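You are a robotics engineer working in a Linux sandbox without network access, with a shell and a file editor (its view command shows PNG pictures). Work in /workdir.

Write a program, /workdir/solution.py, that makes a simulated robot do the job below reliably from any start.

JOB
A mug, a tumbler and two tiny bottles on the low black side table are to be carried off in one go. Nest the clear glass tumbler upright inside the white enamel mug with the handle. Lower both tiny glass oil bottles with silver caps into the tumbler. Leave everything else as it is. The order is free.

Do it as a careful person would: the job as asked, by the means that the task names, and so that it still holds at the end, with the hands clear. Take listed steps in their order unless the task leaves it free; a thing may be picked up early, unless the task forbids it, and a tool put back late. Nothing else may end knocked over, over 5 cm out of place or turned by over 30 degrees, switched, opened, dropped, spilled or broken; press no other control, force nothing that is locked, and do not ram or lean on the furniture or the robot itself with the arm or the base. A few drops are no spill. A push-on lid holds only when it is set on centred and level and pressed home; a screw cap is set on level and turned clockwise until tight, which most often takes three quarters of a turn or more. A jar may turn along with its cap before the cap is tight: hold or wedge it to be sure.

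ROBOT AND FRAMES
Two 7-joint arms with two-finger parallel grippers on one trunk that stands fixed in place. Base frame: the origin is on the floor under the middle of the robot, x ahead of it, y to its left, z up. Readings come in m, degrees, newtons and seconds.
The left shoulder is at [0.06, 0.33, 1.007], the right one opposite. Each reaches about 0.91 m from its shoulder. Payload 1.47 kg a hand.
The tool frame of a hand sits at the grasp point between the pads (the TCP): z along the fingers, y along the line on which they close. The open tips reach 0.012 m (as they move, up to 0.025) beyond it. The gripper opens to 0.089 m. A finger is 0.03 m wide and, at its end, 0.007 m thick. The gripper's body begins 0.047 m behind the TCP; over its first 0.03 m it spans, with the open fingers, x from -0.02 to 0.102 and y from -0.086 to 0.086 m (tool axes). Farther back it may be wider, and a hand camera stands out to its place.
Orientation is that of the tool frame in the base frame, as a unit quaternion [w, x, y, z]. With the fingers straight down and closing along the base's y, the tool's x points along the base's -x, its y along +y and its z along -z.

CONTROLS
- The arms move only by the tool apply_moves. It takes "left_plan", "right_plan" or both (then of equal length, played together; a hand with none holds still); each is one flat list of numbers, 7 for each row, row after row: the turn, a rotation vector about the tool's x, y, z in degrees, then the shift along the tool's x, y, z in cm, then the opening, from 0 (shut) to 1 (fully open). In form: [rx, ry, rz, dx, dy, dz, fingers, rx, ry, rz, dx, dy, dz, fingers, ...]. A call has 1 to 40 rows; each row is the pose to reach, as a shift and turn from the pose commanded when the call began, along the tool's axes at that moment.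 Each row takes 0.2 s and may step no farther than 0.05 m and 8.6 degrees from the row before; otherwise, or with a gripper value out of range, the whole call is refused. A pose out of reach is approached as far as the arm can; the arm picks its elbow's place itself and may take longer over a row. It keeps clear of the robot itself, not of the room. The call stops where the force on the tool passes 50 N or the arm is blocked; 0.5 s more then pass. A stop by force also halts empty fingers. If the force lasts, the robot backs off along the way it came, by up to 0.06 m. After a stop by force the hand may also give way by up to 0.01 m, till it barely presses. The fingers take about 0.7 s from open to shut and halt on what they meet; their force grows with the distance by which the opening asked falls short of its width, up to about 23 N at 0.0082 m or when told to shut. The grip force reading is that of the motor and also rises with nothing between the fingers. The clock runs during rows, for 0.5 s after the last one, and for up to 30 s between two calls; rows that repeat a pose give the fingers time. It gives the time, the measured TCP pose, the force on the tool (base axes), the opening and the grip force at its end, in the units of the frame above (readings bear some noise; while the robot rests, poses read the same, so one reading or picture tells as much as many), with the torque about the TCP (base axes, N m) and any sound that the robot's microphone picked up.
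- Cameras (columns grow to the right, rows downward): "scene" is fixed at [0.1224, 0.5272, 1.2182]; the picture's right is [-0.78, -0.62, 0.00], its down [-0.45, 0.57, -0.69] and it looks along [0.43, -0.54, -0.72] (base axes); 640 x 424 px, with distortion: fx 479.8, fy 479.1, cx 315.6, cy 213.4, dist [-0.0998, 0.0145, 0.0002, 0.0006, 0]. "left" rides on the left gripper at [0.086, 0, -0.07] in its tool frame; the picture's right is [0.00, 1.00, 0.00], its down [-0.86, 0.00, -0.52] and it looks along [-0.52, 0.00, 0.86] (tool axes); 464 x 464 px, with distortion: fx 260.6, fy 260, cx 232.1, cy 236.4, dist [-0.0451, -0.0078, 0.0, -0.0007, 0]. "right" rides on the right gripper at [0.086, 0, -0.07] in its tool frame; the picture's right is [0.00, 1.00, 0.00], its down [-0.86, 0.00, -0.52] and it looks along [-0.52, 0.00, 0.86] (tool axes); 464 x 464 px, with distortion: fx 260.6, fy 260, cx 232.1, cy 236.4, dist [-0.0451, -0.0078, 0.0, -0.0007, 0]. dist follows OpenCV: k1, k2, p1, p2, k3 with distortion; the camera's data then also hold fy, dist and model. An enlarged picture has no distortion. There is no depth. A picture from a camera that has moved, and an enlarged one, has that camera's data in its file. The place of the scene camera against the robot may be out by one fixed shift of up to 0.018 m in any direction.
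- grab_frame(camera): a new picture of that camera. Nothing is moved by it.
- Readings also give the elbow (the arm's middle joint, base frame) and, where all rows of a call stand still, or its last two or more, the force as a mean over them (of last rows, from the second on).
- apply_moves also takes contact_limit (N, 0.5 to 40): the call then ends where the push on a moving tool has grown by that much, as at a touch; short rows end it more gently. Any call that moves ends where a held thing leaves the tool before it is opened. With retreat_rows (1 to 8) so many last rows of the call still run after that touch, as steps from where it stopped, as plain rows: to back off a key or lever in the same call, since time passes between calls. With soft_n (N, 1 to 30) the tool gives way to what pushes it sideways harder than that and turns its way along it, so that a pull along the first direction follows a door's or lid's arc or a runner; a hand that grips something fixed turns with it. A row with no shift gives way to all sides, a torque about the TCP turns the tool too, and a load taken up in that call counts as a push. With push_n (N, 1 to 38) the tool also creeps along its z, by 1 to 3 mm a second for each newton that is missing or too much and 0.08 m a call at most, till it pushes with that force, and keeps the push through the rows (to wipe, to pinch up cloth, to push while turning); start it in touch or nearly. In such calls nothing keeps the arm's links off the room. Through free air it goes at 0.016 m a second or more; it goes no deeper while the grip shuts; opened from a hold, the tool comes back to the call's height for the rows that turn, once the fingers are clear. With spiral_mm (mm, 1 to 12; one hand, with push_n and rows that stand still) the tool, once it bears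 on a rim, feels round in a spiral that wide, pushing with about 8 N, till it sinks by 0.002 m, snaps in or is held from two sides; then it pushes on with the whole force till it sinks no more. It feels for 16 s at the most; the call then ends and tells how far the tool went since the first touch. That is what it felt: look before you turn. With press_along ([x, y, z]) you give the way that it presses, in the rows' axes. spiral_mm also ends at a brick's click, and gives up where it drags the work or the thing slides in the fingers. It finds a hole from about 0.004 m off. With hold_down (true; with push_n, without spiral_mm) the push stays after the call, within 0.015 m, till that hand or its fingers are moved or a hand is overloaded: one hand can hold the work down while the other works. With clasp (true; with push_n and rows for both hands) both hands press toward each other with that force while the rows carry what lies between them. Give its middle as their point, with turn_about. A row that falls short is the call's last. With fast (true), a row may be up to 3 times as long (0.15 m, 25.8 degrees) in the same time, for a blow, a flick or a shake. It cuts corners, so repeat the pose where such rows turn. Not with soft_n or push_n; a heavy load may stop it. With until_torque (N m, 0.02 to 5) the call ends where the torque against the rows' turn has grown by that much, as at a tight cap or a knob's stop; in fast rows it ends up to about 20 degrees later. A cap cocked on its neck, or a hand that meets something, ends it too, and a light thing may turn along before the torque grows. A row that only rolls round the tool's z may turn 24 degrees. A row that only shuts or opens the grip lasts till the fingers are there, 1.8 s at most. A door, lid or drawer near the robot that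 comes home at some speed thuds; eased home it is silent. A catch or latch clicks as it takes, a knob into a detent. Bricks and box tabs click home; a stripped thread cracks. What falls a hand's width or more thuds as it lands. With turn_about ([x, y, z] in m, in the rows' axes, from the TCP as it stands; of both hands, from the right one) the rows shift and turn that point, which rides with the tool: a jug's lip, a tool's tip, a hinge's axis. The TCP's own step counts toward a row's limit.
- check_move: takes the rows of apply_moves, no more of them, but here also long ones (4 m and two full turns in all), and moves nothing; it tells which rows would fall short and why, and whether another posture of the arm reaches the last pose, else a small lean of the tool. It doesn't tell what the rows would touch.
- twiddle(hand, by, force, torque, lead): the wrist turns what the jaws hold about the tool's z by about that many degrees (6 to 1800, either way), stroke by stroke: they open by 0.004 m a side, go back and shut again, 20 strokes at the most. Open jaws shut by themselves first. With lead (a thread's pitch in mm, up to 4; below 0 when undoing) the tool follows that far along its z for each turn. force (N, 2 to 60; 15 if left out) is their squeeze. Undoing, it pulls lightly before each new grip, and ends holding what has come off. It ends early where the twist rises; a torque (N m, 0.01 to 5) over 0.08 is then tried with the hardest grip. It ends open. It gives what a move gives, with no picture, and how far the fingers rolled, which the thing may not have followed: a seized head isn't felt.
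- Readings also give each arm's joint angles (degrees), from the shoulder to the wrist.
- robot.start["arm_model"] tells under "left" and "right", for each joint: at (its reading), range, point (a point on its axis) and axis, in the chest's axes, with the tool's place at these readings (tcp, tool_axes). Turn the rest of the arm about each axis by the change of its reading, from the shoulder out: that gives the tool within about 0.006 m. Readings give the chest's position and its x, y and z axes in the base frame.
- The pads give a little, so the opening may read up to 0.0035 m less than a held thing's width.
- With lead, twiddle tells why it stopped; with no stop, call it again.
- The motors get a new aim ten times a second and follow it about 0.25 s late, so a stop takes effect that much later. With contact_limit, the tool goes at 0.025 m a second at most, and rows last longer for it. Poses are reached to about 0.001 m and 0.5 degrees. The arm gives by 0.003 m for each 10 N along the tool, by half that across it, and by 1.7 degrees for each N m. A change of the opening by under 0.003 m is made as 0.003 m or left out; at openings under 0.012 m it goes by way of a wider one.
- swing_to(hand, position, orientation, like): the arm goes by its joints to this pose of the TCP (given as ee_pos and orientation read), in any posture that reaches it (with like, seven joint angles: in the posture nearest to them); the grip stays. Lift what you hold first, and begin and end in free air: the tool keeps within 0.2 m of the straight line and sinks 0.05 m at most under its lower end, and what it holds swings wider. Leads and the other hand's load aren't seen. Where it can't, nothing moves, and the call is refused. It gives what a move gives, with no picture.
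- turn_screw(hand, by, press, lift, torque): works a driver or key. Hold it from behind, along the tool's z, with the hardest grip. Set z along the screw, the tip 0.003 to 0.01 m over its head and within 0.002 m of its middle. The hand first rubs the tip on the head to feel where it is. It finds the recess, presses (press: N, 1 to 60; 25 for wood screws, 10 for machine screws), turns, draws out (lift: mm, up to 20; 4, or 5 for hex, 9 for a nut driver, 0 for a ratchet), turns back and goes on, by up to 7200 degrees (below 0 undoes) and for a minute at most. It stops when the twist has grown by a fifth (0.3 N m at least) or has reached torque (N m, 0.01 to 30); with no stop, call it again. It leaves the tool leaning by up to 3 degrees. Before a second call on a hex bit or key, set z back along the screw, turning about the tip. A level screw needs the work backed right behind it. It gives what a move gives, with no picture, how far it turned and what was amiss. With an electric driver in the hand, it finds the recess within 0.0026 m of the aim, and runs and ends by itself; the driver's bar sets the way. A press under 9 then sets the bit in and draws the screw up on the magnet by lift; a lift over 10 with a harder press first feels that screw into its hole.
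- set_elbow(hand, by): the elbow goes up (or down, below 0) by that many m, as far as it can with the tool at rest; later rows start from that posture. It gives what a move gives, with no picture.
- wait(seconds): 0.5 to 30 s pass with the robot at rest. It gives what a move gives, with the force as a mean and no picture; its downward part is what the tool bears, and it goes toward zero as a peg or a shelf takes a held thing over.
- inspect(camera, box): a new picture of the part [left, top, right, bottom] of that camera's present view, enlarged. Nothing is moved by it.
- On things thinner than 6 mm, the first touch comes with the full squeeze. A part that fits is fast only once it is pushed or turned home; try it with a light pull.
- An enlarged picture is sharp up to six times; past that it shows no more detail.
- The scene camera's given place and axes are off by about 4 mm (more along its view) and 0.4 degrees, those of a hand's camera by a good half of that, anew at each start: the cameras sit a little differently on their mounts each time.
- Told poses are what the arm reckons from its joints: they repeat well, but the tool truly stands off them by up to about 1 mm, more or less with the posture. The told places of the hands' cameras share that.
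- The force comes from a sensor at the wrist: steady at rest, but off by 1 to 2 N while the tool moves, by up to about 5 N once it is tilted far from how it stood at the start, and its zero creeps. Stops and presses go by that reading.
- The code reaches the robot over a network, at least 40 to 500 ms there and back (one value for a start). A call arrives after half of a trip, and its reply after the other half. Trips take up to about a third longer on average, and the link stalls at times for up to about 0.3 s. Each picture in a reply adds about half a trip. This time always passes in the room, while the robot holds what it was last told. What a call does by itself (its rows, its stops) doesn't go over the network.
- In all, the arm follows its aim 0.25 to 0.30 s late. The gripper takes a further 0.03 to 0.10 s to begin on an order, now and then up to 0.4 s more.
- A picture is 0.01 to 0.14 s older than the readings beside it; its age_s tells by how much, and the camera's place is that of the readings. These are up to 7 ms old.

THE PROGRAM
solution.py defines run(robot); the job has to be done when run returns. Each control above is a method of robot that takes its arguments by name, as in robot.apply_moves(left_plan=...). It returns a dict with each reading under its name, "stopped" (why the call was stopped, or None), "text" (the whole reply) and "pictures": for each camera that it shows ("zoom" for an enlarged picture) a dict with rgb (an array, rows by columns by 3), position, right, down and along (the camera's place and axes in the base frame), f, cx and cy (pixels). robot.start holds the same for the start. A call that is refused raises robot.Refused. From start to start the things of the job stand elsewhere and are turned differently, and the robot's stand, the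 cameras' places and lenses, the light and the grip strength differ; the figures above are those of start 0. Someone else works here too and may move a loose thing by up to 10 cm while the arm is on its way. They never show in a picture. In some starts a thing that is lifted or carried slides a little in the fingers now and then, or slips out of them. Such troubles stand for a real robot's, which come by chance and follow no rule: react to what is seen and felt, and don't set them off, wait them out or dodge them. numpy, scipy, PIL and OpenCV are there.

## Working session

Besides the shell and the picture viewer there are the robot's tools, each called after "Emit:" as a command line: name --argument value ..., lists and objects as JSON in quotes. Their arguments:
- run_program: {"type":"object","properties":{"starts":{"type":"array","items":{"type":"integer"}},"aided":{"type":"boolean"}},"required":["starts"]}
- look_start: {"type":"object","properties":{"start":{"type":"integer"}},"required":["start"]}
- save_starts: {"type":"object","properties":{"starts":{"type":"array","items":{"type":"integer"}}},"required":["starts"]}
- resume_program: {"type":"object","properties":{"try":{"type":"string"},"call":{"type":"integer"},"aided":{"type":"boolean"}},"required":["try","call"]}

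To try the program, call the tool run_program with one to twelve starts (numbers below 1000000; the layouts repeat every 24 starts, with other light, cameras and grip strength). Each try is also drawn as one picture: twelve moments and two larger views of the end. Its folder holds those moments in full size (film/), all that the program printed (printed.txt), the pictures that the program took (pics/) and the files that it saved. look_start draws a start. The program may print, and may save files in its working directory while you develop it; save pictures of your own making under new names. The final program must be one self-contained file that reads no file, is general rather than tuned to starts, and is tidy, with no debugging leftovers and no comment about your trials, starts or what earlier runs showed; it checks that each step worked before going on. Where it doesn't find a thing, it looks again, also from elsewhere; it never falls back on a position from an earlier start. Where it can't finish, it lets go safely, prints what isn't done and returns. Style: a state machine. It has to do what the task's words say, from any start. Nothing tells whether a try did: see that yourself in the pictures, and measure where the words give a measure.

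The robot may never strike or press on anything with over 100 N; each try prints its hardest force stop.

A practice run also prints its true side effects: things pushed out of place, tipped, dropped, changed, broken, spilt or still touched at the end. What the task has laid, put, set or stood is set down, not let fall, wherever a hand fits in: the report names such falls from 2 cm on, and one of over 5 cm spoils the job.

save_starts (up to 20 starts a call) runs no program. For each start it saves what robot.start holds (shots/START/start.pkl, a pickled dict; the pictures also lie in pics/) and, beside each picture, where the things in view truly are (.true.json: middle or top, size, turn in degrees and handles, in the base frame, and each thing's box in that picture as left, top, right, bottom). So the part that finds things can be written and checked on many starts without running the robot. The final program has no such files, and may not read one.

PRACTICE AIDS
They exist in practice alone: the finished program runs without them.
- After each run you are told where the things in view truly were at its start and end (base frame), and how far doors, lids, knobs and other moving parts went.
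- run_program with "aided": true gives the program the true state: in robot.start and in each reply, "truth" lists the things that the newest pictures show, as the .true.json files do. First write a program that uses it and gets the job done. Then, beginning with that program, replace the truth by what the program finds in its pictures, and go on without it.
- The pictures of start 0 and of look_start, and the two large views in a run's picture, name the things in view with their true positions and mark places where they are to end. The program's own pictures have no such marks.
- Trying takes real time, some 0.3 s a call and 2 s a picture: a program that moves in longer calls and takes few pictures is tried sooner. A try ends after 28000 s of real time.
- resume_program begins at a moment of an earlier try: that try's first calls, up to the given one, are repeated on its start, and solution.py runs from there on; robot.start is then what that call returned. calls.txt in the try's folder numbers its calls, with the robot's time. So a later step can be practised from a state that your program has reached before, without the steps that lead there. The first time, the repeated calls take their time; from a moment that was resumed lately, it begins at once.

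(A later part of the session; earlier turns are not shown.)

Emit:
run_program --starts '[289,297,288,302,294,254]' --aided true

```text
start 289: the program ran to its end; ended at 276 s after 217 calls; force stops 0; side effects: none; picture: runs/036_start289/film.png
truly, at the start (base frame, m): tumbler middle [0.397, 0.197, 0.496], turned 56.0 degrees; enamel mug middle [0.421, 0.47, 0.49], turned 135.0 degrees; small oil bottle middle [0.647, 0.06, 0.461], turned -135.0 degrees; small oil bottle middle [0.629, 0.099, 0.47], turned -135.0 degrees; mixer channel one mute key middle [0.705, -0.035, 0.793], slid to -0.0 (shut 0.0, open 0.002); mixer channel one pan knob middle [0.723, -0.016, 0.81], turned to -0.0 degrees (shut -135.0, open 135.0); mixer channel one bass knob middle [0.747, 0.007, 0.82], turned to -0.0 degrees (shut -135.0, open 135.0); mixer channel two mute key middle [0.724, -0.054, 0.793], slid to -0.0 (shut 0.0, open 0.002); mixer channel two pan knob middle [0.743, -0.036, 0.81], turned to -0.0 degrees (shut -135.0, open 135.0); mixer channel one mid knob middle [0.77, 0.03, 0.83], turned to -0.0 degrees (shut -135.0, open 135.0); mixer channel two bass knob middle [0.766, -0.012, 0.82], turned to -0.0 degrees (shut -135.0, open 135.0); mixer channel three mute key middle [0.744, -0.074, 0.793], slid to -0.0 (shut 0.0, open 0.002); mixer channel three pan knob middle [0.762, -0.055, 0.81], turned to -0.0 degrees (shut -135.0, open 135.0); mixer channel three fader middle [0.684, -0.133, 0.773], slid to -0.0 (shut 0.0, open 0.06); mixer channel two mid knob middle [0.789, 0.011, 0.83], turned to -0.0 degrees (shut -135.0, open 135.0); mixer channel one treble knob middle [0.793, 0.054, 0.841], turned to -0.0 degrees (shut -135.0, open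 135.0)
truly, at the end (base frame, m): tumbler middle [0.428, 0.459, 0.518], turned 56.0 degrees; enamel mug middle [0.418, 0.47, 0.49], turned 133.0 degrees; small oil bottle middle [0.647, 0.06, 0.461], turned -135.0 degrees; small oil bottle middle [0.629, 0.099, 0.47], turned -135.0 degrees; bag of cashews middle [0.599, 0.49, 0.503]; memory stick middle [0.369, 0.34, 0.454], turned -25.0 degrees; handset cord middle [0.547, 0.373, 0.462]; drive case lid middle [0.604, 0.491, 0.485], turned to -0.0 degrees (shut 0.0, open 110.0); cable marker middle [0.354, 0.319, 0.452], turned -115.0 degrees; drive case middle [0.604, 0.492, 0.464], turned -42.0 degrees; phone handset middle [0.658, 0.355, 0.586], turned -47.0 degrees; phone line middle [0.568, 0.625, 0.446]; floor lamp middle [0.24, 0.651, 0.904], turned -45.0 degrees; side table middle [0.562, 0.322, 0.225], turned -135.0 degrees; hand cream tube middle [0.507, 0.158, 0.553], turned -75.0 degrees; desk phone messages key middle [0.727, 0.32, 0.584], slid to -0.0 (shut 0.0, open 0.002)
truly, parts that move: mixer channel one mute key slides from 0 (shut) to 2 (open) mm: -0 at the start, -0 to -0 on the way, -0 at the end; mixer channel one pan knob turns from -135 (shut) to 135 (open) degrees: -0 at the start, -0 to -0 on the way, -0 at the end; mixer channel one bass knob turns from -135 (shut) to 135 (open) degrees: -0 at the start, -0 to -0 on the way, -0 at the end; mixer channel two mute key slides from 0 (shut) to 2 (open) mm: -0 at the start, -0 to -0 on the way, -0 at the end; mixer channel two pan knob turns from -135 (shut) to 135 (open) degrees: -0 at the start, -0 to -0 on the way, -0 at the end; mixer channel one mid knob turns from -135 (shut) to 135 (open) degrees: -0 at the start, -0 to -0 on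 the way, -0 at the end; mixer channel two bass knob turns from -135 (shut) to 135 (open) degrees: -0 at the start, -0 to -0 on the way, -0 at the end; mixer channel three mute key slides from 0 (shut) to 2 (open) mm: -0 at the start, -0 to -0 on the way, -0 at the end

start 297: the program ran to its end; ended at 152 s after 105 calls; force stops 0; side effects: none; picture: runs/036_start297/film.png
truly, at the start (base frame, m): tumbler middle [0.622, -0.015, 0.496], turned 139.0 degrees; enamel mug middle [0.491, 0.4, 0.49], turned 135.0 degrees; small oil bottle middle [0.718, -0.01, 0.461], turned -135.0 degrees; small oil bottle middle [0.7, 0.028, 0.47], turned -135.0 degrees; mixer channel three fader middle [0.755, -0.204, 0.773], slid to -0.0 (shut 0.0, open 0.06); mixer channel one fader middle [0.747, -0.134, 0.786], slid to 0.045 (shut 0.0, open 0.06); mixer channel two fader middle [0.766, -0.154, 0.786], slid to 0.045 (shut 0.0, open 0.06); mixer channel four fader middle [0.775, -0.223, 0.773], slid to -0.0 (shut 0.0, open 0.06); mixer channel five fader middle [0.794, -0.242, 0.773], slid to -0.0 (shut 0.0, open 0.06); mixer channel six fader middle [0.814, -0.262, 0.773], slid to -0.0 (shut 0.0, open 0.06); mixer channel one pan knob middle [0.794, -0.087, 0.81], turned to -0.0 degrees (shut -135.0, open 135.0); mixer channel two pan knob middle [0.813, -0.106, 0.81], turned to -0.0 degrees (shut -135.0, open 135.0); mixer channel seven fader middle [0.833, -0.281, 0.773], slid to -0.0 (shut 0.0, open 0.06); mixer channel three pan knob middle [0.833, -0.126, 0.81], turned to -0.0 degrees (shut -135.0, open 135.0); mixer channel one bass knob middle [0.817, -0.064, 0.82], turned to -0.0 degrees (shut -135.0, open 135.0); mixer channel four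 pan knob middle [0.852, -0.145, 0.81], turned to -0.0 degrees (shut -135.0, open 135.0)
truly, at the end (base frame, m): tumbler middle [0.504, 0.389, 0.518], turned 162.0 degrees; enamel mug middle [0.493, 0.399, 0.49], turned 136.0 degrees; small oil bottle middle [0.718, -0.01, 0.461], turned -135.0 degrees; small oil bottle middle [0.7, 0.028, 0.47], turned -135.0 degrees; bag of cashews middle [0.67, 0.42, 0.503]; memory stick middle [0.44, 0.269, 0.454], turned -25.0 degrees; handset cord middle [0.617, 0.302, 0.462]; drive case lid middle [0.675, 0.42, 0.485], turned to -0.0 degrees (shut 0.0, open 110.0); cable marker middle [0.424, 0.248, 0.452], turned -115.0 degrees; drive case middle [0.675, 0.421, 0.464], turned -42.0 degrees; phone handset middle [0.729, 0.284, 0.586], turned -47.0 degrees; phone line middle [0.639, 0.554, 0.446]; floor lamp middle [0.311, 0.58, 0.904], turned -45.0 degrees; side table middle [0.633, 0.251, 0.225], turned -135.0 degrees; hand cream tube middle [0.578, 0.088, 0.553], turned -75.0 degrees; desk phone four key middle [0.767, 0.221, 0.537], slid to -0.0 (shut 0.0, open 0.002)
truly, parts that move: mixer channel three fader slides from 0 (shut) to 60 (open) mm: -0 at the start, -0 to -0 on the way, -0 at the end; mixer channel one fader slides from 0 (shut) to 60 (open) mm: 45 at the start, 45 to 45 on the way, 45 at the end; mixer channel two fader slides from 0 (shut) to 60 (open) mm: 45 at the start, 45 to 45 on the way, 45 at the end; mixer channel four fader slides from 0 (shut) to 60 (open) mm: -0 at the start, -0 to -0 on the way, -0 at the end; mixer channel five fader slides from 0 (shut) to 60 (open) mm: -0 at the start, -0 to -0 on the way, -0 at the end; mixer channel six fader slides from 0 (shut) to 60 (open)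 mm: -0 at the start, -0 to -0 on the way, -0 at the end; mixer channel one pan knob turns from -135 (shut) to 135 (open) degrees: -0 at the start, -0 to -0 on the way, -0 at the end; mixer channel two pan knob turns from -135 (shut) to 135 (open) degrees: -0 at the start, -0 to -0 on the way, -0 at the end

start 288: the program ran to its end; ended at 149 s after 104 calls; force stops 0; side effects: none; picture: runs/036_start288/film.png
truly, at the start (base frame, m): tumbler middle [0.535, 0.117, 0.496], turned 36.0 degrees; enamel mug middle [0.456, 0.294, 0.49], turned 135.0 degrees; small oil bottle middle [0.682, -0.117, 0.461], turned -135.0 degrees; small oil bottle middle [0.665, -0.078, 0.47], turned -135.0 degrees; mixer channel one fader middle [0.711, -0.24, 0.786], slid to 0.045 (shut 0.0, open 0.06); mixer channel one mute key middle [0.74, -0.212, 0.793], slid to -0.0 (shut 0.0, open 0.002); mixer channel two fader middle [0.731, -0.26, 0.786], slid to 0.045 (shut 0.0, open 0.06); mixer channel three fader middle [0.72, -0.31, 0.773], slid to -0.0 (shut 0.0, open 0.06); mixer channel one pan knob middle [0.759, -0.193, 0.81], turned to -0.0 degrees (shut -135.0, open 135.0); mixer channel two mute key middle [0.76, -0.231, 0.793], slid to -0.0 (shut 0.0, open 0.002); mixer channel two pan knob middle [0.778, -0.212, 0.81], turned to -0.0 degrees (shut -135.0, open 135.0); mixer channel one bass knob middle [0.782, -0.17, 0.82], turned to -0.0 degrees (shut -135.0, open 135.0); mixer channel four fader middle [0.739, -0.329, 0.773], slid to -0.0 (shut 0.0, open 0.06); floor lamp middle [0.276, 0.474, 0.904], turned -45.0 degrees; mixer channel three mute key middle [0.779, -0.25, 0.793], slid to -0.0 (shut 0.0, open 0.002); mixer channel two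 bass knob middle [0.801, -0.189, 0.82], turned to -0.0 degrees (shut -135.0, open 135.0)
truly, at the end (base frame, m): tumbler middle [0.467, 0.284, 0.518], turned 36.0 degrees; enamel mug middle [0.456, 0.294, 0.49], turned 139.0 degrees; small oil bottle middle [0.682, -0.117, 0.461], turned -135.0 degrees; small oil bottle middle [0.665, -0.078, 0.47], turned -135.0 degrees; bag of cashews middle [0.634, 0.314, 0.503]; memory stick middle [0.405, 0.163, 0.454], turned -25.0 degrees; handset cord middle [0.582, 0.196, 0.462]; drive case lid middle [0.64, 0.314, 0.485], turned to -0.0 degrees (shut 0.0, open 110.0); cable marker middle [0.389, 0.142, 0.452], turned -115.0 degrees; drive case middle [0.64, 0.315, 0.464], turned -42.0 degrees; phone handset middle [0.693, 0.178, 0.586], turned -47.0 degrees; phone line middle [0.603, 0.448, 0.446]; side table middle [0.597, 0.145, 0.225], turned -135.0 degrees; floor lamp middle [0.276, 0.474, 0.904], turned -45.0 degrees; hand cream tube middle [0.543, -0.018, 0.553], turned -75.0 degrees; desk phone four key middle [0.732, 0.115, 0.537], slid to -0.0 (shut 0.0, open 0.002)
truly, parts that move: mixer channel one fader slides from 0 (shut) to 60 (open) mm: 45 at the start, 45 to 45 on the way, 45 at the end; mixer channel one mute key slides from 0 (shut) to 2 (open) mm: -0 at the start, -0 to -0 on the way, -0 at the end; mixer channel two fader slides from 0 (shut) to 60 (open) mm: 45 at the start, 45 to 45 on the way, 45 at the end; mixer channel three fader slides from 0 (shut) to 60 (open) mm: -0 at the start, -0 to -0 on the way, -0 at the end; mixer channel one pan knob turns from -135 (shut) to 135 (open) degrees: -0 at the start, -0 to -0 on the way, -0 at the end; mixer channel two mute key slides from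 0 (shut) to 2 (open) mm: -0 at the start, -0 to -0 on the way, -0 at the end; mixer channel two pan knob turns from -135 (shut) to 135 (open) degrees: -0 at the start, -0 to -0 on the way, -0 at the end; mixer channel one bass knob turns from -135 (shut) to 135 (open) degrees: -0 at the start, -0 to -0 on the way, -0 at the end

start 302: the program ran to its end; ended at 154 s after 108 calls; force stops 0; side effects: none; picture: runs/036_start302/film.png
truly, at the start (base frame, m): tumbler middle [0.566, 0.018, 0.496], turned 164.0 degrees; enamel mug middle [0.527, 0.223, 0.49], turned 135.0 degrees; small oil bottle middle [0.753, -0.187, 0.461], turned -135.0 degrees; small oil bottle middle [0.735, -0.148, 0.47], turned -135.0 degrees; floor lamp middle [0.346, 0.403, 0.904], turned -45.0 degrees; hand cream tube middle [0.613, -0.089, 0.553], turned -75.0 degrees; mixer channel one fader middle [0.782, -0.311, 0.786], slid to 0.045 (shut 0.0, open 0.06); mixer channel two fader middle [0.801, -0.331, 0.786], slid to 0.045 (shut 0.0, open 0.06); mixer channel three fader middle [0.791, -0.38, 0.773], slid to -0.0 (shut 0.0, open 0.06); mixer channel one pan knob middle [0.829, -0.264, 0.81], turned to -0.0 degrees (shut -135.0, open 135.0); hand cream cap middle [0.613, -0.089, 0.462], turned -75.0 degrees; wire head massager middle [0.797, -0.111, 0.585], turned -135.0 degrees; oil bottle cap middle [0.735, -0.148, 0.495], turned -135.0 degrees; mixer channel four fader middle [0.81, -0.4, 0.773], slid to -0.0 (shut 0.0, open 0.06); phone handset middle [0.764, 0.108, 0.586], turned -47.0 degrees; bag of cashews middle [0.705, 0.243, 0.503]
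truly, at the end (base frame, m): tumbler middle [0.536, 0.211, 0.518], turned 164.0 degrees; enamel mug middle [0.525, 0.221, 0.49], turned 138.0 degrees; small oil bottle middle [0.735, -0.148, 0.47], turned -135.0 degrees; bag of cashews middle [0.705, 0.243, 0.503]; memory stick middle [0.475, 0.093, 0.454], turned -25.0 degrees; handset cord middle [0.653, 0.125, 0.462]; drive case lid middle [0.71, 0.244, 0.485], turned to -0.0 degrees (shut 0.0, open 110.0); cable marker middle [0.46, 0.071, 0.452], turned -115.0 degrees; drive case middle [0.711, 0.244, 0.464], turned -42.0 degrees; phone handset middle [0.764, 0.108, 0.586], turned -47.0 degrees; phone line middle [0.674, 0.377, 0.446]; side table middle [0.668, 0.074, 0.225], turned -135.0 degrees; floor lamp middle [0.346, 0.403, 0.904], turned -45.0 degrees; hand cream tube middle [0.613, -0.089, 0.553], turned -75.0 degrees; desk phone four key middle [0.803, 0.044, 0.537], slid to -0.0 (shut 0.0, open 0.002); desk phone seven key middle [0.792, 0.034, 0.522], slid to -0.0 (shut 0.0, open 0.002)
truly, parts that move: mixer channel one fader slides from 0 (shut) to 60 (open) mm: 45 at the start, 45 to 45 on the way, 45 at the end; mixer channel two fader slides from 0 (shut) to 60 (open) mm: 45 at the start, 45 to 45 on the way, 45 at the end; mixer channel three fader slides from 0 (shut) to 60 (open) mm: -0 at the start, -0 to -0 on the way, -0 at the end; mixer channel one pan knob turns from -135 (shut) to 135 (open) degrees: -0 at the start, -0 to -0 on the way, -0 at the end; mixer channel four fader slides from 0 (shut) to 60 (open) mm: -0 at the start, -0 to -0 on the way, -0 at the end; mixer channel five fader slides from 0 (shut) to 60 (open) mm: -0 at the start, -0 to -0 on the way, -0 at the end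; mixer channel one mute key slides from 0 (shut) to 2 (open) mm: -0 at the start, -0 to -0 on the way, -0 at the end; mixer channel two mute key slides from 0 (shut) to 2 (open) mm: -0 at the start, -0 to -0 on the way, -0 at the end

start 294: the program ran to its end; ended at 305 s after 231 calls; force stops 0; side effects: none; picture: runs/036_start294/film.png
truly, at the start (base frame, m): tumbler middle [0.323, 0.255, 0.496], turned 117.0 degrees; enamel mug middle [0.385, 0.506, 0.49], turned 135.0 degrees; small oil bottle middle [0.612, 0.096, 0.461], turned -135.0 degrees; small oil bottle middle [0.594, 0.134, 0.47], turned -135.0 degrees; mixer channel one mute key middle [0.669, 0.001, 0.793], slid to -0.0 (shut 0.0, open 0.002); mixer channel one fader middle [0.641, -0.028, 0.786], slid to 0.045 (shut 0.0, open 0.06); mixer channel one pan knob middle [0.688, 0.019, 0.81], turned to -0.0 degrees (shut -135.0, open 135.0); mixer channel one bass knob middle [0.711, 0.042, 0.82], turned to -0.0 degrees (shut -135.0, open 135.0); mixer channel two mute key middle [0.689, -0.019, 0.793], slid to -0.0 (shut 0.0, open 0.002); mixer channel two fader middle [0.66, -0.048, 0.786], slid to 0.045 (shut 0.0, open 0.06); mixer channel two pan knob middle [0.707, 0.0, 0.81], turned to -0.0 degrees (shut -135.0, open 135.0); mixer channel one mid knob middle [0.734, 0.066, 0.83], turned to -0.0 degrees (shut -135.0, open 135.0); wire head massager middle [0.655, 0.172, 0.585], turned -135.0 degrees; mixer channel one treble knob middle [0.758, 0.089, 0.841], turned to -0.0 degrees (shut -135.0, open 135.0); mixer channel three fader middle [0.649, -0.098, 0.773], slid to -0.0 (shut 0.0, open 0.06); mixer channel four fader middle [0.669, -0.117, 0.773],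 slid to -0.0 (shut 0.0, open 0.06)
truly, at the end (base frame, m): tumbler middle [0.395, 0.497, 0.518], turned 164.0 degrees; enamel mug middle [0.384, 0.507, 0.49], turned 138.0 degrees; small oil bottle middle [0.612, 0.096, 0.461], turned -135.0 degrees; small oil bottle middle [0.594, 0.134, 0.47], turned -135.0 degrees; bag of cashews middle [0.564, 0.526, 0.503]; memory stick middle [0.334, 0.375, 0.454], turned -25.0 degrees; handset cord middle [0.511, 0.408, 0.462]; drive case lid middle [0.569, 0.527, 0.485], turned to -0.0 degrees (shut 0.0, open 110.0); cable marker middle [0.318, 0.354, 0.452], turned -115.0 degrees; drive case middle [0.569, 0.527, 0.464], turned -42.0 degrees; phone handset middle [0.623, 0.39, 0.586], turned -47.0 degrees; phone line middle [0.533, 0.66, 0.446]; side table middle [0.527, 0.357, 0.225], turned -135.0 degrees; floor lamp middle [0.205, 0.686, 0.904], turned -45.0 degrees; hand cream tube middle [0.472, 0.194, 0.553], turned -75.0 degrees; desk phone four key middle [0.661, 0.327, 0.537], slid to -0.0 (shut 0.0, open 0.002)
truly, parts that move: mixer channel one mute key slides from 0 (shut) to 2 (open) mm: -0 at the start, -0 to -0 on the way, -0 at the end; mixer channel one fader slides from 0 (shut) to 60 (open) mm: 45 at the start, 45 to 45 on the way, 45 at the end; mixer channel one pan knob turns from -135 (shut) to 135 (open) degrees: -0 at the start, -0 to -0 on the way, -0 at the end; mixer channel one bass knob turns from -135 (shut) to 135 (open) degrees: -0 at the start, -0 to -0 on the way, -0 at the end; mixer channel two mute key slides from 0 (shut) to 2 (open) mm: -0 at the start, -0 to -0 on the way, -0 at the end; mixer channel two fader slides from 0 (shut) to 60 (open) mm: 45 at the start, 45 to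 45 on the way, 45 at the end; mixer channel two pan knob turns from -135 (shut) to 135 (open) degrees: -0 at the start, -0 to -0 on the way, -0 at the end; mixer channel one mid knob turns from -135 (shut) to 135 (open) degrees: -0 at the start, -0 to -0 on the way, -0 at the end
approach: the tumbler is not where it was

start 254: the program ran to its end; ended at 472 s after 290 calls; force stops 0; side effects: none; picture: runs/036_start254/film.png
truly, at the start (base frame, m): tumbler middle [0.566, 0.018, 0.496], turned 164.0 degrees; enamel mug middle [0.527, 0.223, 0.49], turned 135.0 degrees; small oil bottle middle [0.753, -0.187, 0.461], turned -135.0 degrees; small oil bottle middle [0.735, -0.148, 0.47], turned -135.0 degrees; mixer channel one fader middle [0.782, -0.311, 0.786], slid to 0.045 (shut 0.0, open 0.06); mixer channel one mute key middle [0.811, -0.282, 0.793], slid to -0.0 (shut 0.0, open 0.002); mixer channel two fader middle [0.801, -0.331, 0.786], slid to 0.045 (shut 0.0, open 0.06); mixer channel one pan knob middle [0.829, -0.264, 0.81], turned to -0.0 degrees (shut -135.0, open 135.0); floor lamp middle [0.346, 0.403, 0.904], turned -45.0 degrees; mixer channel two mute key middle [0.83, -0.302, 0.793], slid to -0.0 (shut 0.0, open 0.002); mixer channel three fader middle [0.791, -0.38, 0.773], slid to -0.0 (shut 0.0, open 0.06); mixer channel one bass knob middle [0.853, -0.24, 0.82], turned to -0.0 degrees (shut -135.0, open 135.0); mixer channel two pan knob middle [0.849, -0.283, 0.81], turned to -0.0 degrees (shut -135.0, open 135.0); hand cream tube middle [0.613, -0.089, 0.553], turned -75.0 degrees; wire head massager middle [0.797, -0.111, 0.585], turned -135.0 degrees; mixer channel three mute key middle [0.85,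 -0.321, 0.793], slid to -0.0 (shut 0.0, open 0.002)
truly, at the end (base frame, m): tumbler middle [0.537, 0.214, 0.518], turned -121.0 degrees; enamel mug middle [0.526, 0.224, 0.49], turned 136.0 degrees; small oil bottle middle [0.753, -0.187, 0.461], turned -135.0 degrees; small oil bottle middle [0.735, -0.148, 0.47], turned -135.0 degrees; memory stick middle [0.475, 0.093, 0.454], turned -25.0 degrees; handset cord middle [0.653, 0.125, 0.462]; bag of cashews middle [0.705, 0.243, 0.503]; cable marker middle [0.46, 0.071, 0.452], turned -115.0 degrees; drive case lid middle [0.71, 0.244, 0.485], turned to -0.0 degrees (shut 0.0, open 110.0); drive case middle [0.711, 0.244, 0.464], turned -42.0 degrees; phone handset middle [0.764, 0.107, 0.586], turned -47.0 degrees; phone line middle [0.674, 0.377, 0.446]; floor lamp middle [0.346, 0.403, 0.904], turned -45.0 degrees; side table middle [0.668, 0.074, 0.225], turned -135.0 degrees; hand cream tube middle [0.614, -0.089, 0.553], turned -75.0 degrees; desk phone four key middle [0.803, 0.044, 0.537], slid to -0.0 (shut 0.0, open 0.002)
truly, parts that move: mixer channel one fader slides from 0 (shut) to 60 (open) mm: 45 at the start, 45 to 45 on the way, 45 at the end; mixer channel one mute key slides from 0 (shut) to 2 (open) mm: -0 at the start, -0 to -0 on the way, -0 at the end; mixer channel two fader slides from 0 (shut) to 60 (open) mm: 45 at the start, 45 to 45 on the way, 45 at the end; mixer channel one pan knob turns from -135 (shut) to 135 (open) degrees: -0 at the start, -0 to -0 on the way, -0 at the end; mixer channel two mute key slides from 0 (shut) to 2 (open) mm: -0 at the start, -0 to -0 on the way, -0 at the end; mixer channel three fader slides from 0 (shut) to 60 (open) mm: -0 at the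 start, -0 to -0 on the way, -0 at the end; mixer channel one bass knob turns from -135 (shut) to 135 (open) degrees: -0 at the start, -0 to -0 on the way, -0 at the end; mixer channel two pan knob turns from -135 (shut) to 135 (open) degrees: -0 at the start, -0 to -0 on the way, -0 at the end
grip: the tumbler slipped out of the fingers
grip: the tumbler slipped out of the fingers
```

```bash
cd /workdir; for d in runs/036_*; do echo == $d; cat $d/dev.txt | sed 's/np.float64//; s/array//' | cut -c1-110; done
```

```text
== runs/036_start254
   table [0.297 0.091 0.   ] -45.0
   survey mug [-2  1  0] tumbler [1 0 0] tall bottle [0 0 0] short bottle [-2  1  0] tube [ -3   2 -26] massag
[53] plan tumbler enter left 0.02 105 0 [ 48  68 -29  71  36  50  71]
   confirm True tumbler [1 1 0] 0.38
grip: the tumbler slipped out of the fingers
   survey mug [0 1 0] tumbler [1 0 0] tall bottle [ 0 -1  0] short bottle [-3  2  0] tube [ -1  -4 -26] massag
[120] plan tumbler enter left 0.009 115 12 [29 56 -2 88 23 37 80]
   confirm True tumbler [1 1 0] 0.38
grip: the tumbler slipped out of the fingers
   survey mug [0 1 0] tumbler [3 0 0] tall bottle [ 0 -1  0] short bottle [-3  0  0] tube [ -3   7 -26] massag
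[185] plan tumbler enter right 0.0164 185 12 [ 34  57   2  86 -23  36 -87]
   confirm True tumbler [1 1 0] 0.44
   confirm True mug [-2  0  0] 0.45
   slide 0.34 measured 1.0 true 5.2 xy [-3.1  0.1] [-3.6  1.2] tilt 2 median 0.2
   creep False tool yaw -160 foot 0.5102 ((0.505), ([-0.9, -0.3]), 2, -135.0, 138.0) 604.2:-2.7 .. 598.0:-2.4 
   slide 0.38 measured 3.0 true 5.2 xy [2.5 2.2] [2.4 2.8] tilt 2 median 0.23
   creep True tool yaw -160 foot 0.489 ((0.487), ([-1.1,  0.5]), 2, -135.0, 139.0) 594.9:-2.4 .. 580.0:-2.6 57
   slide 0.38 measured -1.5 true 2.0 xy [-2.5 -1.6] [-3.2 -0.8] tilt 2 median 0.24
   creep True tool yaw -147 foot 0.4812 ((0.479), ([-1.1,  0.5]), 2, -122.0, 139.0) 579.9:-2.5 .. 571.8:-2.2 5
   slide 0.37 measured -0.5 true 2.2 xy [-1.1 -2.2] [-1.6 -1.6] tilt 2 median 0.25
   creep True tool yaw -154 foot 0.4829 ((0.481), ([-0.9,  0.7]), 1, -128.0, 133.0) 571.7:-2.4 .. 573.5:-2.4 5
   slide 0.4 measured -1.5 true 1.9 xy [-3.1 -2.3] [-3.2 -1.2] tilt 1 median 0.25
   creep True tool yaw -166 foot 0.4893 ((0.487), ([-0.7, -0.1]), 2, -141.0, 132.0) 574.2:-2.4 .. 579.5:-2.2 5
   slide 0.39 measured -1.5 true 2.3 xy [-3.9 -0.1] [-3.6  0. ] tilt 2 median 0.23
   creep True tool yaw -147 foot 0.4775 ((0.471), ([-0.5,  1.1]), 2, -121.0, 136.0) 580.0:-3.7 .. 568.9:-2.1 5
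   slide 0.37 measured 3.5 true 6.5 xy [-3.9 -2.2] [-4.  -1.2] tilt 2 median 0.29
   let go tumbler [0.0821 0.2594 0.4739] true [0.0808 0.2598 0.471 ]
   confirm True tumbler [-1 -2  2] 0.35
   confirm True mug [0 0 0] 0.72
== runs/036_start288
   table [0.224 0.158 0.   ] -45.0
   survey mug [0 0 0] tumbler [4 0 0] tall bottle [0 0 0] short bottle [-1  1  0] tube [ -1  -2 -26] massager 
[43] plan tumbler enter left 0.017 125 0 [ 24  43   0 113   0  24 104]
   confirm True tumbler [ 2 -1  0] 0.41
   confirm True mug [2 0 0] 0.45
   slide 0.46 measured -0.5 true 0.3 xy [1.3 0.2] [-0.4  0. ] tilt 0 median 0.27
   creep False tool yaw 80 foot 0.5097 ((0.51), ([-1.5,  1.1]), 0, 36.0, 136.0) 605.1:-2.6 .. 599.6:-2.5 598.7
   slide 0.41 measured -1.0 true -0.3 xy [ 2.1 -0.4] [0.4 0. ] tilt 0 median 0.27
   creep True tool yaw 80 foot 0.4765 ((0.477), ([-0.7,  0.9]), 0, 36.0, 137.0) 595.3:-2.5 .. 565.5:-2.5 564.7
   slide 0.41 measured -1.5 true -0.5 xy [1.5 0.3] [0.  0.8] tilt 0 median 0.26
   let go tumbler [0.0846 0.2617 0.4717] true [0.084  0.2615 0.472 ]
   confirm True tumbler [2 0 1] 0.4
   confirm True mug [1 1 0] 0.64
== runs/036_start289
   table [0.193 0.337 0.   ] -45.0
   survey mug [-1  3  0] tumbler [2 0 0] tall bottle [1 2 0] short bottle [-1  2  0] tube [ -3   5 -26] massag
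[40] plan tumbler enter left 0.02 75 0 [  9  28   0 151  -4   1  44]
   confirm True tumbler [1 1 0] 0.39
   confirm True mug [0 1 0] 0.45
   slide 0.52 measured 11.0 true 11.9 xy [-0.4  0.4] [-3.6  1.2] tilt 2 median 0.28
   creep False tool yaw 30 foot 0.5094 ((0.509), ([-1.7, -0.1]), 1, 56.0, 137.0) 615.5:-2.6 .. 609.6:-2.6 608.
   slide 0.48 measured -1.0 true 0.4 xy [1.7 0.3] [-1.6  1.6] tilt 1 median 0.31
   creep True tool yaw 30 foot 0.479 ((0.478), ([-1.5,  0.1]), 1, 56.0, 136.0) 605.4:-2.7 .. 577.9:-3.0 577.0:
   slide 0.46 measured -3.0 true 1.0 xy [4.3 0.5] [0.8 1.2] tilt 1 median 0.32
   creep True tool yaw 43 foot 0.4891 ((0.488), ([-0.3,  1.3]), 2, 69.0, 135.0) 578.0:-3.0 .. 588.0:-3.0 588.0
   slide 0.43 measured -2.5 true 1.1 xy [ 4.2 -0.6] [0.8 0. ] tilt 2 median 0.35
   creep True tool yaw 37 foot 0.4816 ((0.479), ([-0.5,  1.1]), 1, 62.0, 136.0) 588.4:-2.6 .. 580.6:-2.8 580.0
   slide 0.47 measured 1.5 true 2.6 xy [0.8 0.6] [-2.4  0.4] tilt 1 median 0.35
   creep True tool yaw 24 foot 0.4902 ((0.487), ([-1.5,  1.1]), 1, 50.0, 136.0) 581.4:-2.9 .. 588.7:-2.9 588.0
   slide 0.49 measured 1.5 true 3.2 xy [ 1.8 -0.1] [-1.6  0.8] tilt 1 median 0.3
   creep True tool yaw 30 foot 0.4768 ((0.474), ([-1.1,  1.5]), 1, 56.0, 134.0) 588.9:-4.2 .. 576.0:-2.7 575.3
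   slide 0.46 measured 1.0 true 2.8 xy [2.2 0.2] [-1.2  0.8] tilt 1 median 0.33
   let go tumbler [0.0839 0.2565 0.4736] true [0.0815 0.2545 0.471 ]
   confirm True tumbler [2 1 0] 0.38
   confirm True mug [1 2 0] 0.65
== runs/036_start294
   table [0.161 0.373 0.   ] -45.0
   survey mug [-1  0  0] tumbler [2 1 0] tall bottle [0 2 0] short bottle [-2  1  0] tube [ -2   2 -26] massag
[42] plan tumbler enter left 0.02 -75 0 [  16   25    0  163    0   -8 -104]
   confirm False tumbler [-67 -44   0] 0.07
approach: the tumbler is not where it was
   survey mug [-1  0  0] tumbler [1 0 0] tall bottle [-1  1  0] short bottle [-4  1  0] tube [ -2   2 -26] mas
[86] plan tumbler enter left 0.02 -65 0 [   4   28    0  151    0    1 -106]
   confirm True tumbler [0 0 0] 0.3
   confirm True mug [-1  2  0] 0.51
   slide 0.44 measured 0.0 true 0.2 xy [ 1.3 -0.7] [ 0.8 -0.8] tilt 0 median 0.32
   creep False tool yaw -80 foot 0.5099 ((0.509), ([-0.5,  1.1]), 0, 147.0, 136.0) 603.9:-3.1 .. 598.9:-2.9 59
   slide 0.45 measured 1.5 true 1.0 xy [-0.6  1.7] [-0.8  2. ] tilt 0 median 0.31
   creep True tool yaw -80 foot 0.4908 ((0.489), ([-0.5,  1.1]), 0, 147.0, 136.0) 594.9:-2.8 .. 578.3:-2.9 577
   slide 0.46 measured 2.0 true 1.8 xy [-0.3  3. ] [-0.8  3.2] tilt 0 median 0.31
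   creep True tool yaw -67 foot 0.4792 ((0.477), ([-0.5,  0.1]), 0, 164.0, 136.0) 578.1:-4.4 .. 567.2:-3.0 566
   slide 0.46 measured 0.5 true 2.2 xy [ 0.9 -1.3] [ 0.8 -2. ] tilt 0 median 0.3
   creep True tool yaw -74 foot 0.4831 ((0.481), ([-0.5,  0.1]), 0, 157.0, 136.0) 567.3:-3.1 .. 571.8:-2.8 571
   slide 0.45 measured 0.5 true 2.1 xy [ 1.  -1.3] [ 0.8 -2. ] tilt 0 median 0.3
   creep True tool yaw -86 foot 0.4904 ((0.488), ([-0.3,  0.3]), 0, 144.0, 135.0) 571.2:-2.8 .. 578.8:-2.8 578
   slide 0.44 measured 2.5 true 2.4 xy [-0.1  0.4] [-0.4  0. ] tilt 0 median 0.31
   creep True tool yaw -67 foot 0.4755 ((0.476), ([-0.5,  1.1]), 0, 164.0, 136.0) 578.8:-3.3 .. 566.1:-2.9 565
   slide 0.45 measured -2.0 true -0.5 xy [ 1. -2.] [ 0.8 -2. ] tilt 0 median 0.3
   let go tumbler [0.0794 0.2582 0.4711] true [0.0793 0.2585 0.472 ]
   confirm True tumbler [ 0 -1 -1] 0.41
   confirm True mug [-1  0  0] 0.65
== runs/036_start297
   table [0.263 0.26  0.   ] -45.0
   survey mug [0 0 0] tumbler [ 3 -1  0] tall bottle [ 0 -1  0] short bottle [-3 -1  0] tube [  0  -1 -26] mas
[43] plan tumbler enter left 0.0073 -65 0 [ 35  54   0  91   0  35 -75]
   confirm True tumbler [ 0 -2  0] 0.32
   confirm True mug [ 1 -2  0] 0.49
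   slide 0.49 measured 8.5 true 8.0 xy [0.5 1.1] [0.8 3.6] tilt 0 median 0.3
   creep False tool yaw -95 foot 0.5102 ((0.511), ([-0.5,  1.1]), 1, 162.0, 136.0) 612.7:-2.7 .. 608.4:-2.6 60
   slide 0.47 measured -2.5 true -0.8 xy [ 0.3 -3.9] [ 0.8 -1.2] tilt 1 median 0.33
   creep False tool yaw -95 foot 0.4754 ((0.476), ([-0.5,  1.1]), 1, 162.0, 136.0) 604.3:-2.6 .. 573.5:-2.4 57
   slide 0.5 measured -2.5 true -0.6 xy [ 1.2 -3.5] [ 0.8 -0.8] tilt 1 median 0.32
   let go tumbler [0.0842 0.2579 0.4707] true [0.0823 0.2597 0.471 ]
   confirm True tumbler [ 1 -4  2] 0.44
   confirm True mug [ 0 -2  0] 0.68
== runs/036_start302
   table [0.297 0.091 0.   ] -45.0
   survey mug [-1  1  0] tumbler [2 0 0] tall bottle [ 0 -1  0] short bottle [-2  1  0] tube [ -2   4 -26] mas
[48] plan tumbler enter left 0.02 105 0 [ 48  68 -29  70  36  50  71]
   confirm True tumbler [1 2 0] 0.38
   confirm True mug [-1  0  0] 0.49
   slide 0.47 measured 0.0 true 0.1 xy [0.7 0.4] [ 0.4 -0.4] tilt 0 median 0.24
   creep False tool yaw 60 foot 0.5105 ((0.51), ([-1.3,  1.3]), 0, 164.0, 135.0) 604.4:-2.1 .. 599.7:-2.4 598.
   slide 0.45 measured 0.0 true 0.5 xy [-0.1  0.5] [ 0.  -0.4] tilt 0 median 0.24
   creep True tool yaw 60 foot 0.478 ((0.478), ([-0.5,  1.1]), 0, 164.0, 136.0) 595.6:-2.4 .. 566.8:-2.2 565.9
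   slide 0.44 measured 0.0 true 0.0 xy [0.4 0.5] [ 0.4 -0.4] tilt 0 median 0.26
   let go tumbler [0.0819 0.2566 0.472 ] true [0.0822 0.2555 0.472 ]
   confirm True tumbler [ 0  0 -1] 0.43
   confirm True mug [-1  2  0] 0.65
```

```bash
cd /workdir/dev; cat build.py; ls /workdir/src /workdir/dev; wc -l /workdir/src/*
```

```text
import glob,sys,os
files={os.path.basename(f):f for f in glob.glob('/workdir/src/*.py')}
for extra in sys.argv[1:]:
    files[os.path.basename(extra)]=extra
s=''.join(open(files[k]).read() for k in sorted(files))
open('/workdir/solution.py','w').write(s)
print(len(s.splitlines()),'lines')
/workdir/dev:
b1.py
big.jpg
big.py
build.py
c1.py
d1.py
d2.py
data.py
data2.py
data3.py
e.py
e1.py
e2.py
e3.py
e4.py
f1.py
f2.py
f3.py
fake.py
lib.py
m_left_0.jpg
m_left_12.jpg
m_right_0.jpg
m_right_12.jpg
m_scene_0.jpg
m_scene_12.jpg
mc.py
mc2.py
mc3.py
mc4.py
mkM.py
mont.py
o1.py
o1.txt
o2.txt
o3.txt
o4.txt
o_base.txt
o_new.txt
ortho.png
ortho.py
p1.py
r2.py
r3.py
ring.py
sheet.jpg
sheet.py
solution_024.py
solution_032.py
solution_033.py
stub
sub.py
t.jpg
t.png
t1.py
t10.py
t2.py
t3.py
t4.py
t5.py
t6.py
t7.py
t8.py
t9.py
tab.py
u1.py
u2.py
u3.py
u4.py
u5.py
u6.py
u7.py
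v1.py
v10.py
v11.py
v12.py
v13.py
v14.py
v15.py
v16.py
v17.py
v18.py
v19.py
v2.py
v20.py
v21.py
v22.py
v23.py
v24.py
v25.py
v26.py
v27.py
v28.py
v29.py
v3.py
v30.py
v31.py
v32.py
v33.py
v34.py
v4.py
v5.py
v6.py
v7.py
v8.py
v9.py
w1.py
w2.py
w3.py
w4.py
w5.py
wire.py
wrap
xbase.py
xcore.py

/workdir/src:
a_head.py
b_arm.py
c_room.py
e_view.py
f_table.py
g_cues.py
h_hand.py
i_plan.py
j_sight.py
k_job.py
  104 /workdir/src/a_head.py
  119 /workdir/src/b_arm.py
  155 /workdir/src/c_room.py
  148 /workdir/src/e_view.py
   50 /workdir/src/f_table.py
   97 /workdir/src/g_cues.py
  125 /workdir/src/h_hand.py
  166 /workdir/src/i_plan.py
  162 /workdir/src/j_sight.py
  516 /workdir/src/k_job.py
 1642 total
```

```bash
cd /workdir; diff -r src_033 src
```

```text
diff -r src_033/c_room.py src/c_room.py
6a7
> GRIP_DEPTH = 0.023      # how far below its rim the finger tips take it
diff -r src_033/e_view.py src/e_view.py
122a123,127
> def spread(scores, floor):
>     """What a map has over a floor, widened, so that views add up which differ a little on a thin rim's place."""
>     return cv2.GaussianBlur(np.maximum(ndimage.maximum_filter(scores, 5) - floor, 0), (0, 0), 1.0)
> 
> 
diff -r src_033/g_cues.py src/g_cues.py
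10c10
<     """From afar, the tumbler's rim is one dark line. The map is widened, as views differ on its place."""
---
>     """From afar, the tumbler's rim is one dark line."""
12,13c12
<     line = (seen * squash((inner + outer) / 2 - on - 0.15 * np.abs(inner - outer), 0.03)).mean(0)
<     return cv2.GaussianBlur(np.maximum(ndimage.maximum_filter(line, 5) - 0.2, 0), (0, 0), 1.0)
---
>     return (seen * squash((inner + outer) / 2 - on - 0.15 * np.abs(inner - outer), 0.03)).mean(0)
diff -r src_033/j_sight.py src/j_sight.py
52c52,53
<         score, foot = patch.best(sum(blue_rim(view, patch, TABLE_TOP + mug.mark[1]) for view in views), TABLE_TOP)
---
>         rims = sum(spread(blue_rim(view, patch, TABLE_TOP + mug.mark[1]), 0.03) for view in views)
>         score, foot = patch.best(rims, TABLE_TOP)
57c58
<         rims = sum(glass_line(view, patch, TABLE_TOP + tumbler.mark[1]) for view in views)
---
>         rims = sum(spread(glass_line(view, patch, TABLE_TOP + tumbler.mark[1]), 0.2) for view in views)
108a110,118
> 
>     def follow_slide(self, hand):
>         """The held tumbler may slide down in the fingers; its rim shows by how much."""
>         foot = hand.pose.to_base(hand.load.offset)
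>         rim, slides = foot + self.tumbler.mark[1] * UP, np.arange(-0.004, GRIP_DEPTH, 0.0005)
>         view, patch = hand.close_view(rim, 0.05), Patch.around(foot, 0.004, 0.0004)
>         score, _, layer = patch.best_of(np.array([glass_edges(view, patch, z) for z in rim[2] - slides]), 0)
>         if score > 0.3 and slides[layer] > 0.002:
>             hand.load.offset = hand.pose.to_local(foot - slides[layer] * UP)
diff -r src_033/k_job.py src/k_job.py
195a196
>         self.sight.follow_slide(self.hand)
209c210
<         seats, loose = [self.placing(foot, twist) for twist in TWISTS], (WEDGE + 0.005) * UP
---
>         turns = [self.placing(foot, twist).R for twist in TWISTS]
212,216c213,221
<         def sinks(seat, near):
<             """Whether the tumbler comes this near to a seat; if not, it is drawn up again."""
<             hand.settle(seat.shifted(loose))
<             hand.creep(seat.p[2] + 0.004, free)
<             heights.append(hand.pose.p[2] - seat.p[2])
---
>         def over_seat(R, rise=WEDGE + 0.005):
>             return Pose(foot + rise * UP - R @ hand.load.offset, R)
> 
>         def sinks(R, near):
>             """Whether the tumbler, turned so, comes this near to its seat; if not, it is drawn up again."""
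>             hand.settle(over_seat(R))
>             hand.creep(over_seat(R, 0.004).p[2], free)
>             self.sight.follow_slide(hand)
>             heights.append(hand.pose.to_base(hand.load.offset)[2] - foot[2])
222c227
<                 hand.move(seat.shifted(loose))
---
>                 hand.move(over_seat(R))
225,227c230,233
<         if hand.feel(seats[0].shifted(loose), 0.003, 4.0) or not (
<                 any(sinks(seat, 0.007) for seat in seats)
<                 or sinks(seats[np.argmin(heights)], 0.014 + 0.002 * self.setbacks)):
---
>         self.sight.follow_slide(hand)
>         if hand.feel(over_seat(turns[0]), 0.003, 4.0) or not (
>                 any(sinks(R, 0.007) for R in turns)
>                 or sinks(turns[np.argmin(heights)], 0.014 + 0.002 * self.setbacks)):
324,325c330,332
<         grasps = [Pose(self.tumbler.top - 0.023 * UP, tool_axes(*slant)).backed(tip_reach(0.079)) for slant in slants]
<         return Transfer(self.tumbler, grasps, 0.080, FULL_OPEN, self.mug.top[2] + 0.014,
---
>         tips = self.tumbler.top - GRIP_DEPTH * UP
>         grasps = [Pose(tips, tool_axes(*slant)).backed(tip_reach(0.079)) for slant in slants]
>         return Transfer(self.tumbler, grasps, 0.080, FULL_OPEN, self.mug.top[2] + GRIP_DEPTH,
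```

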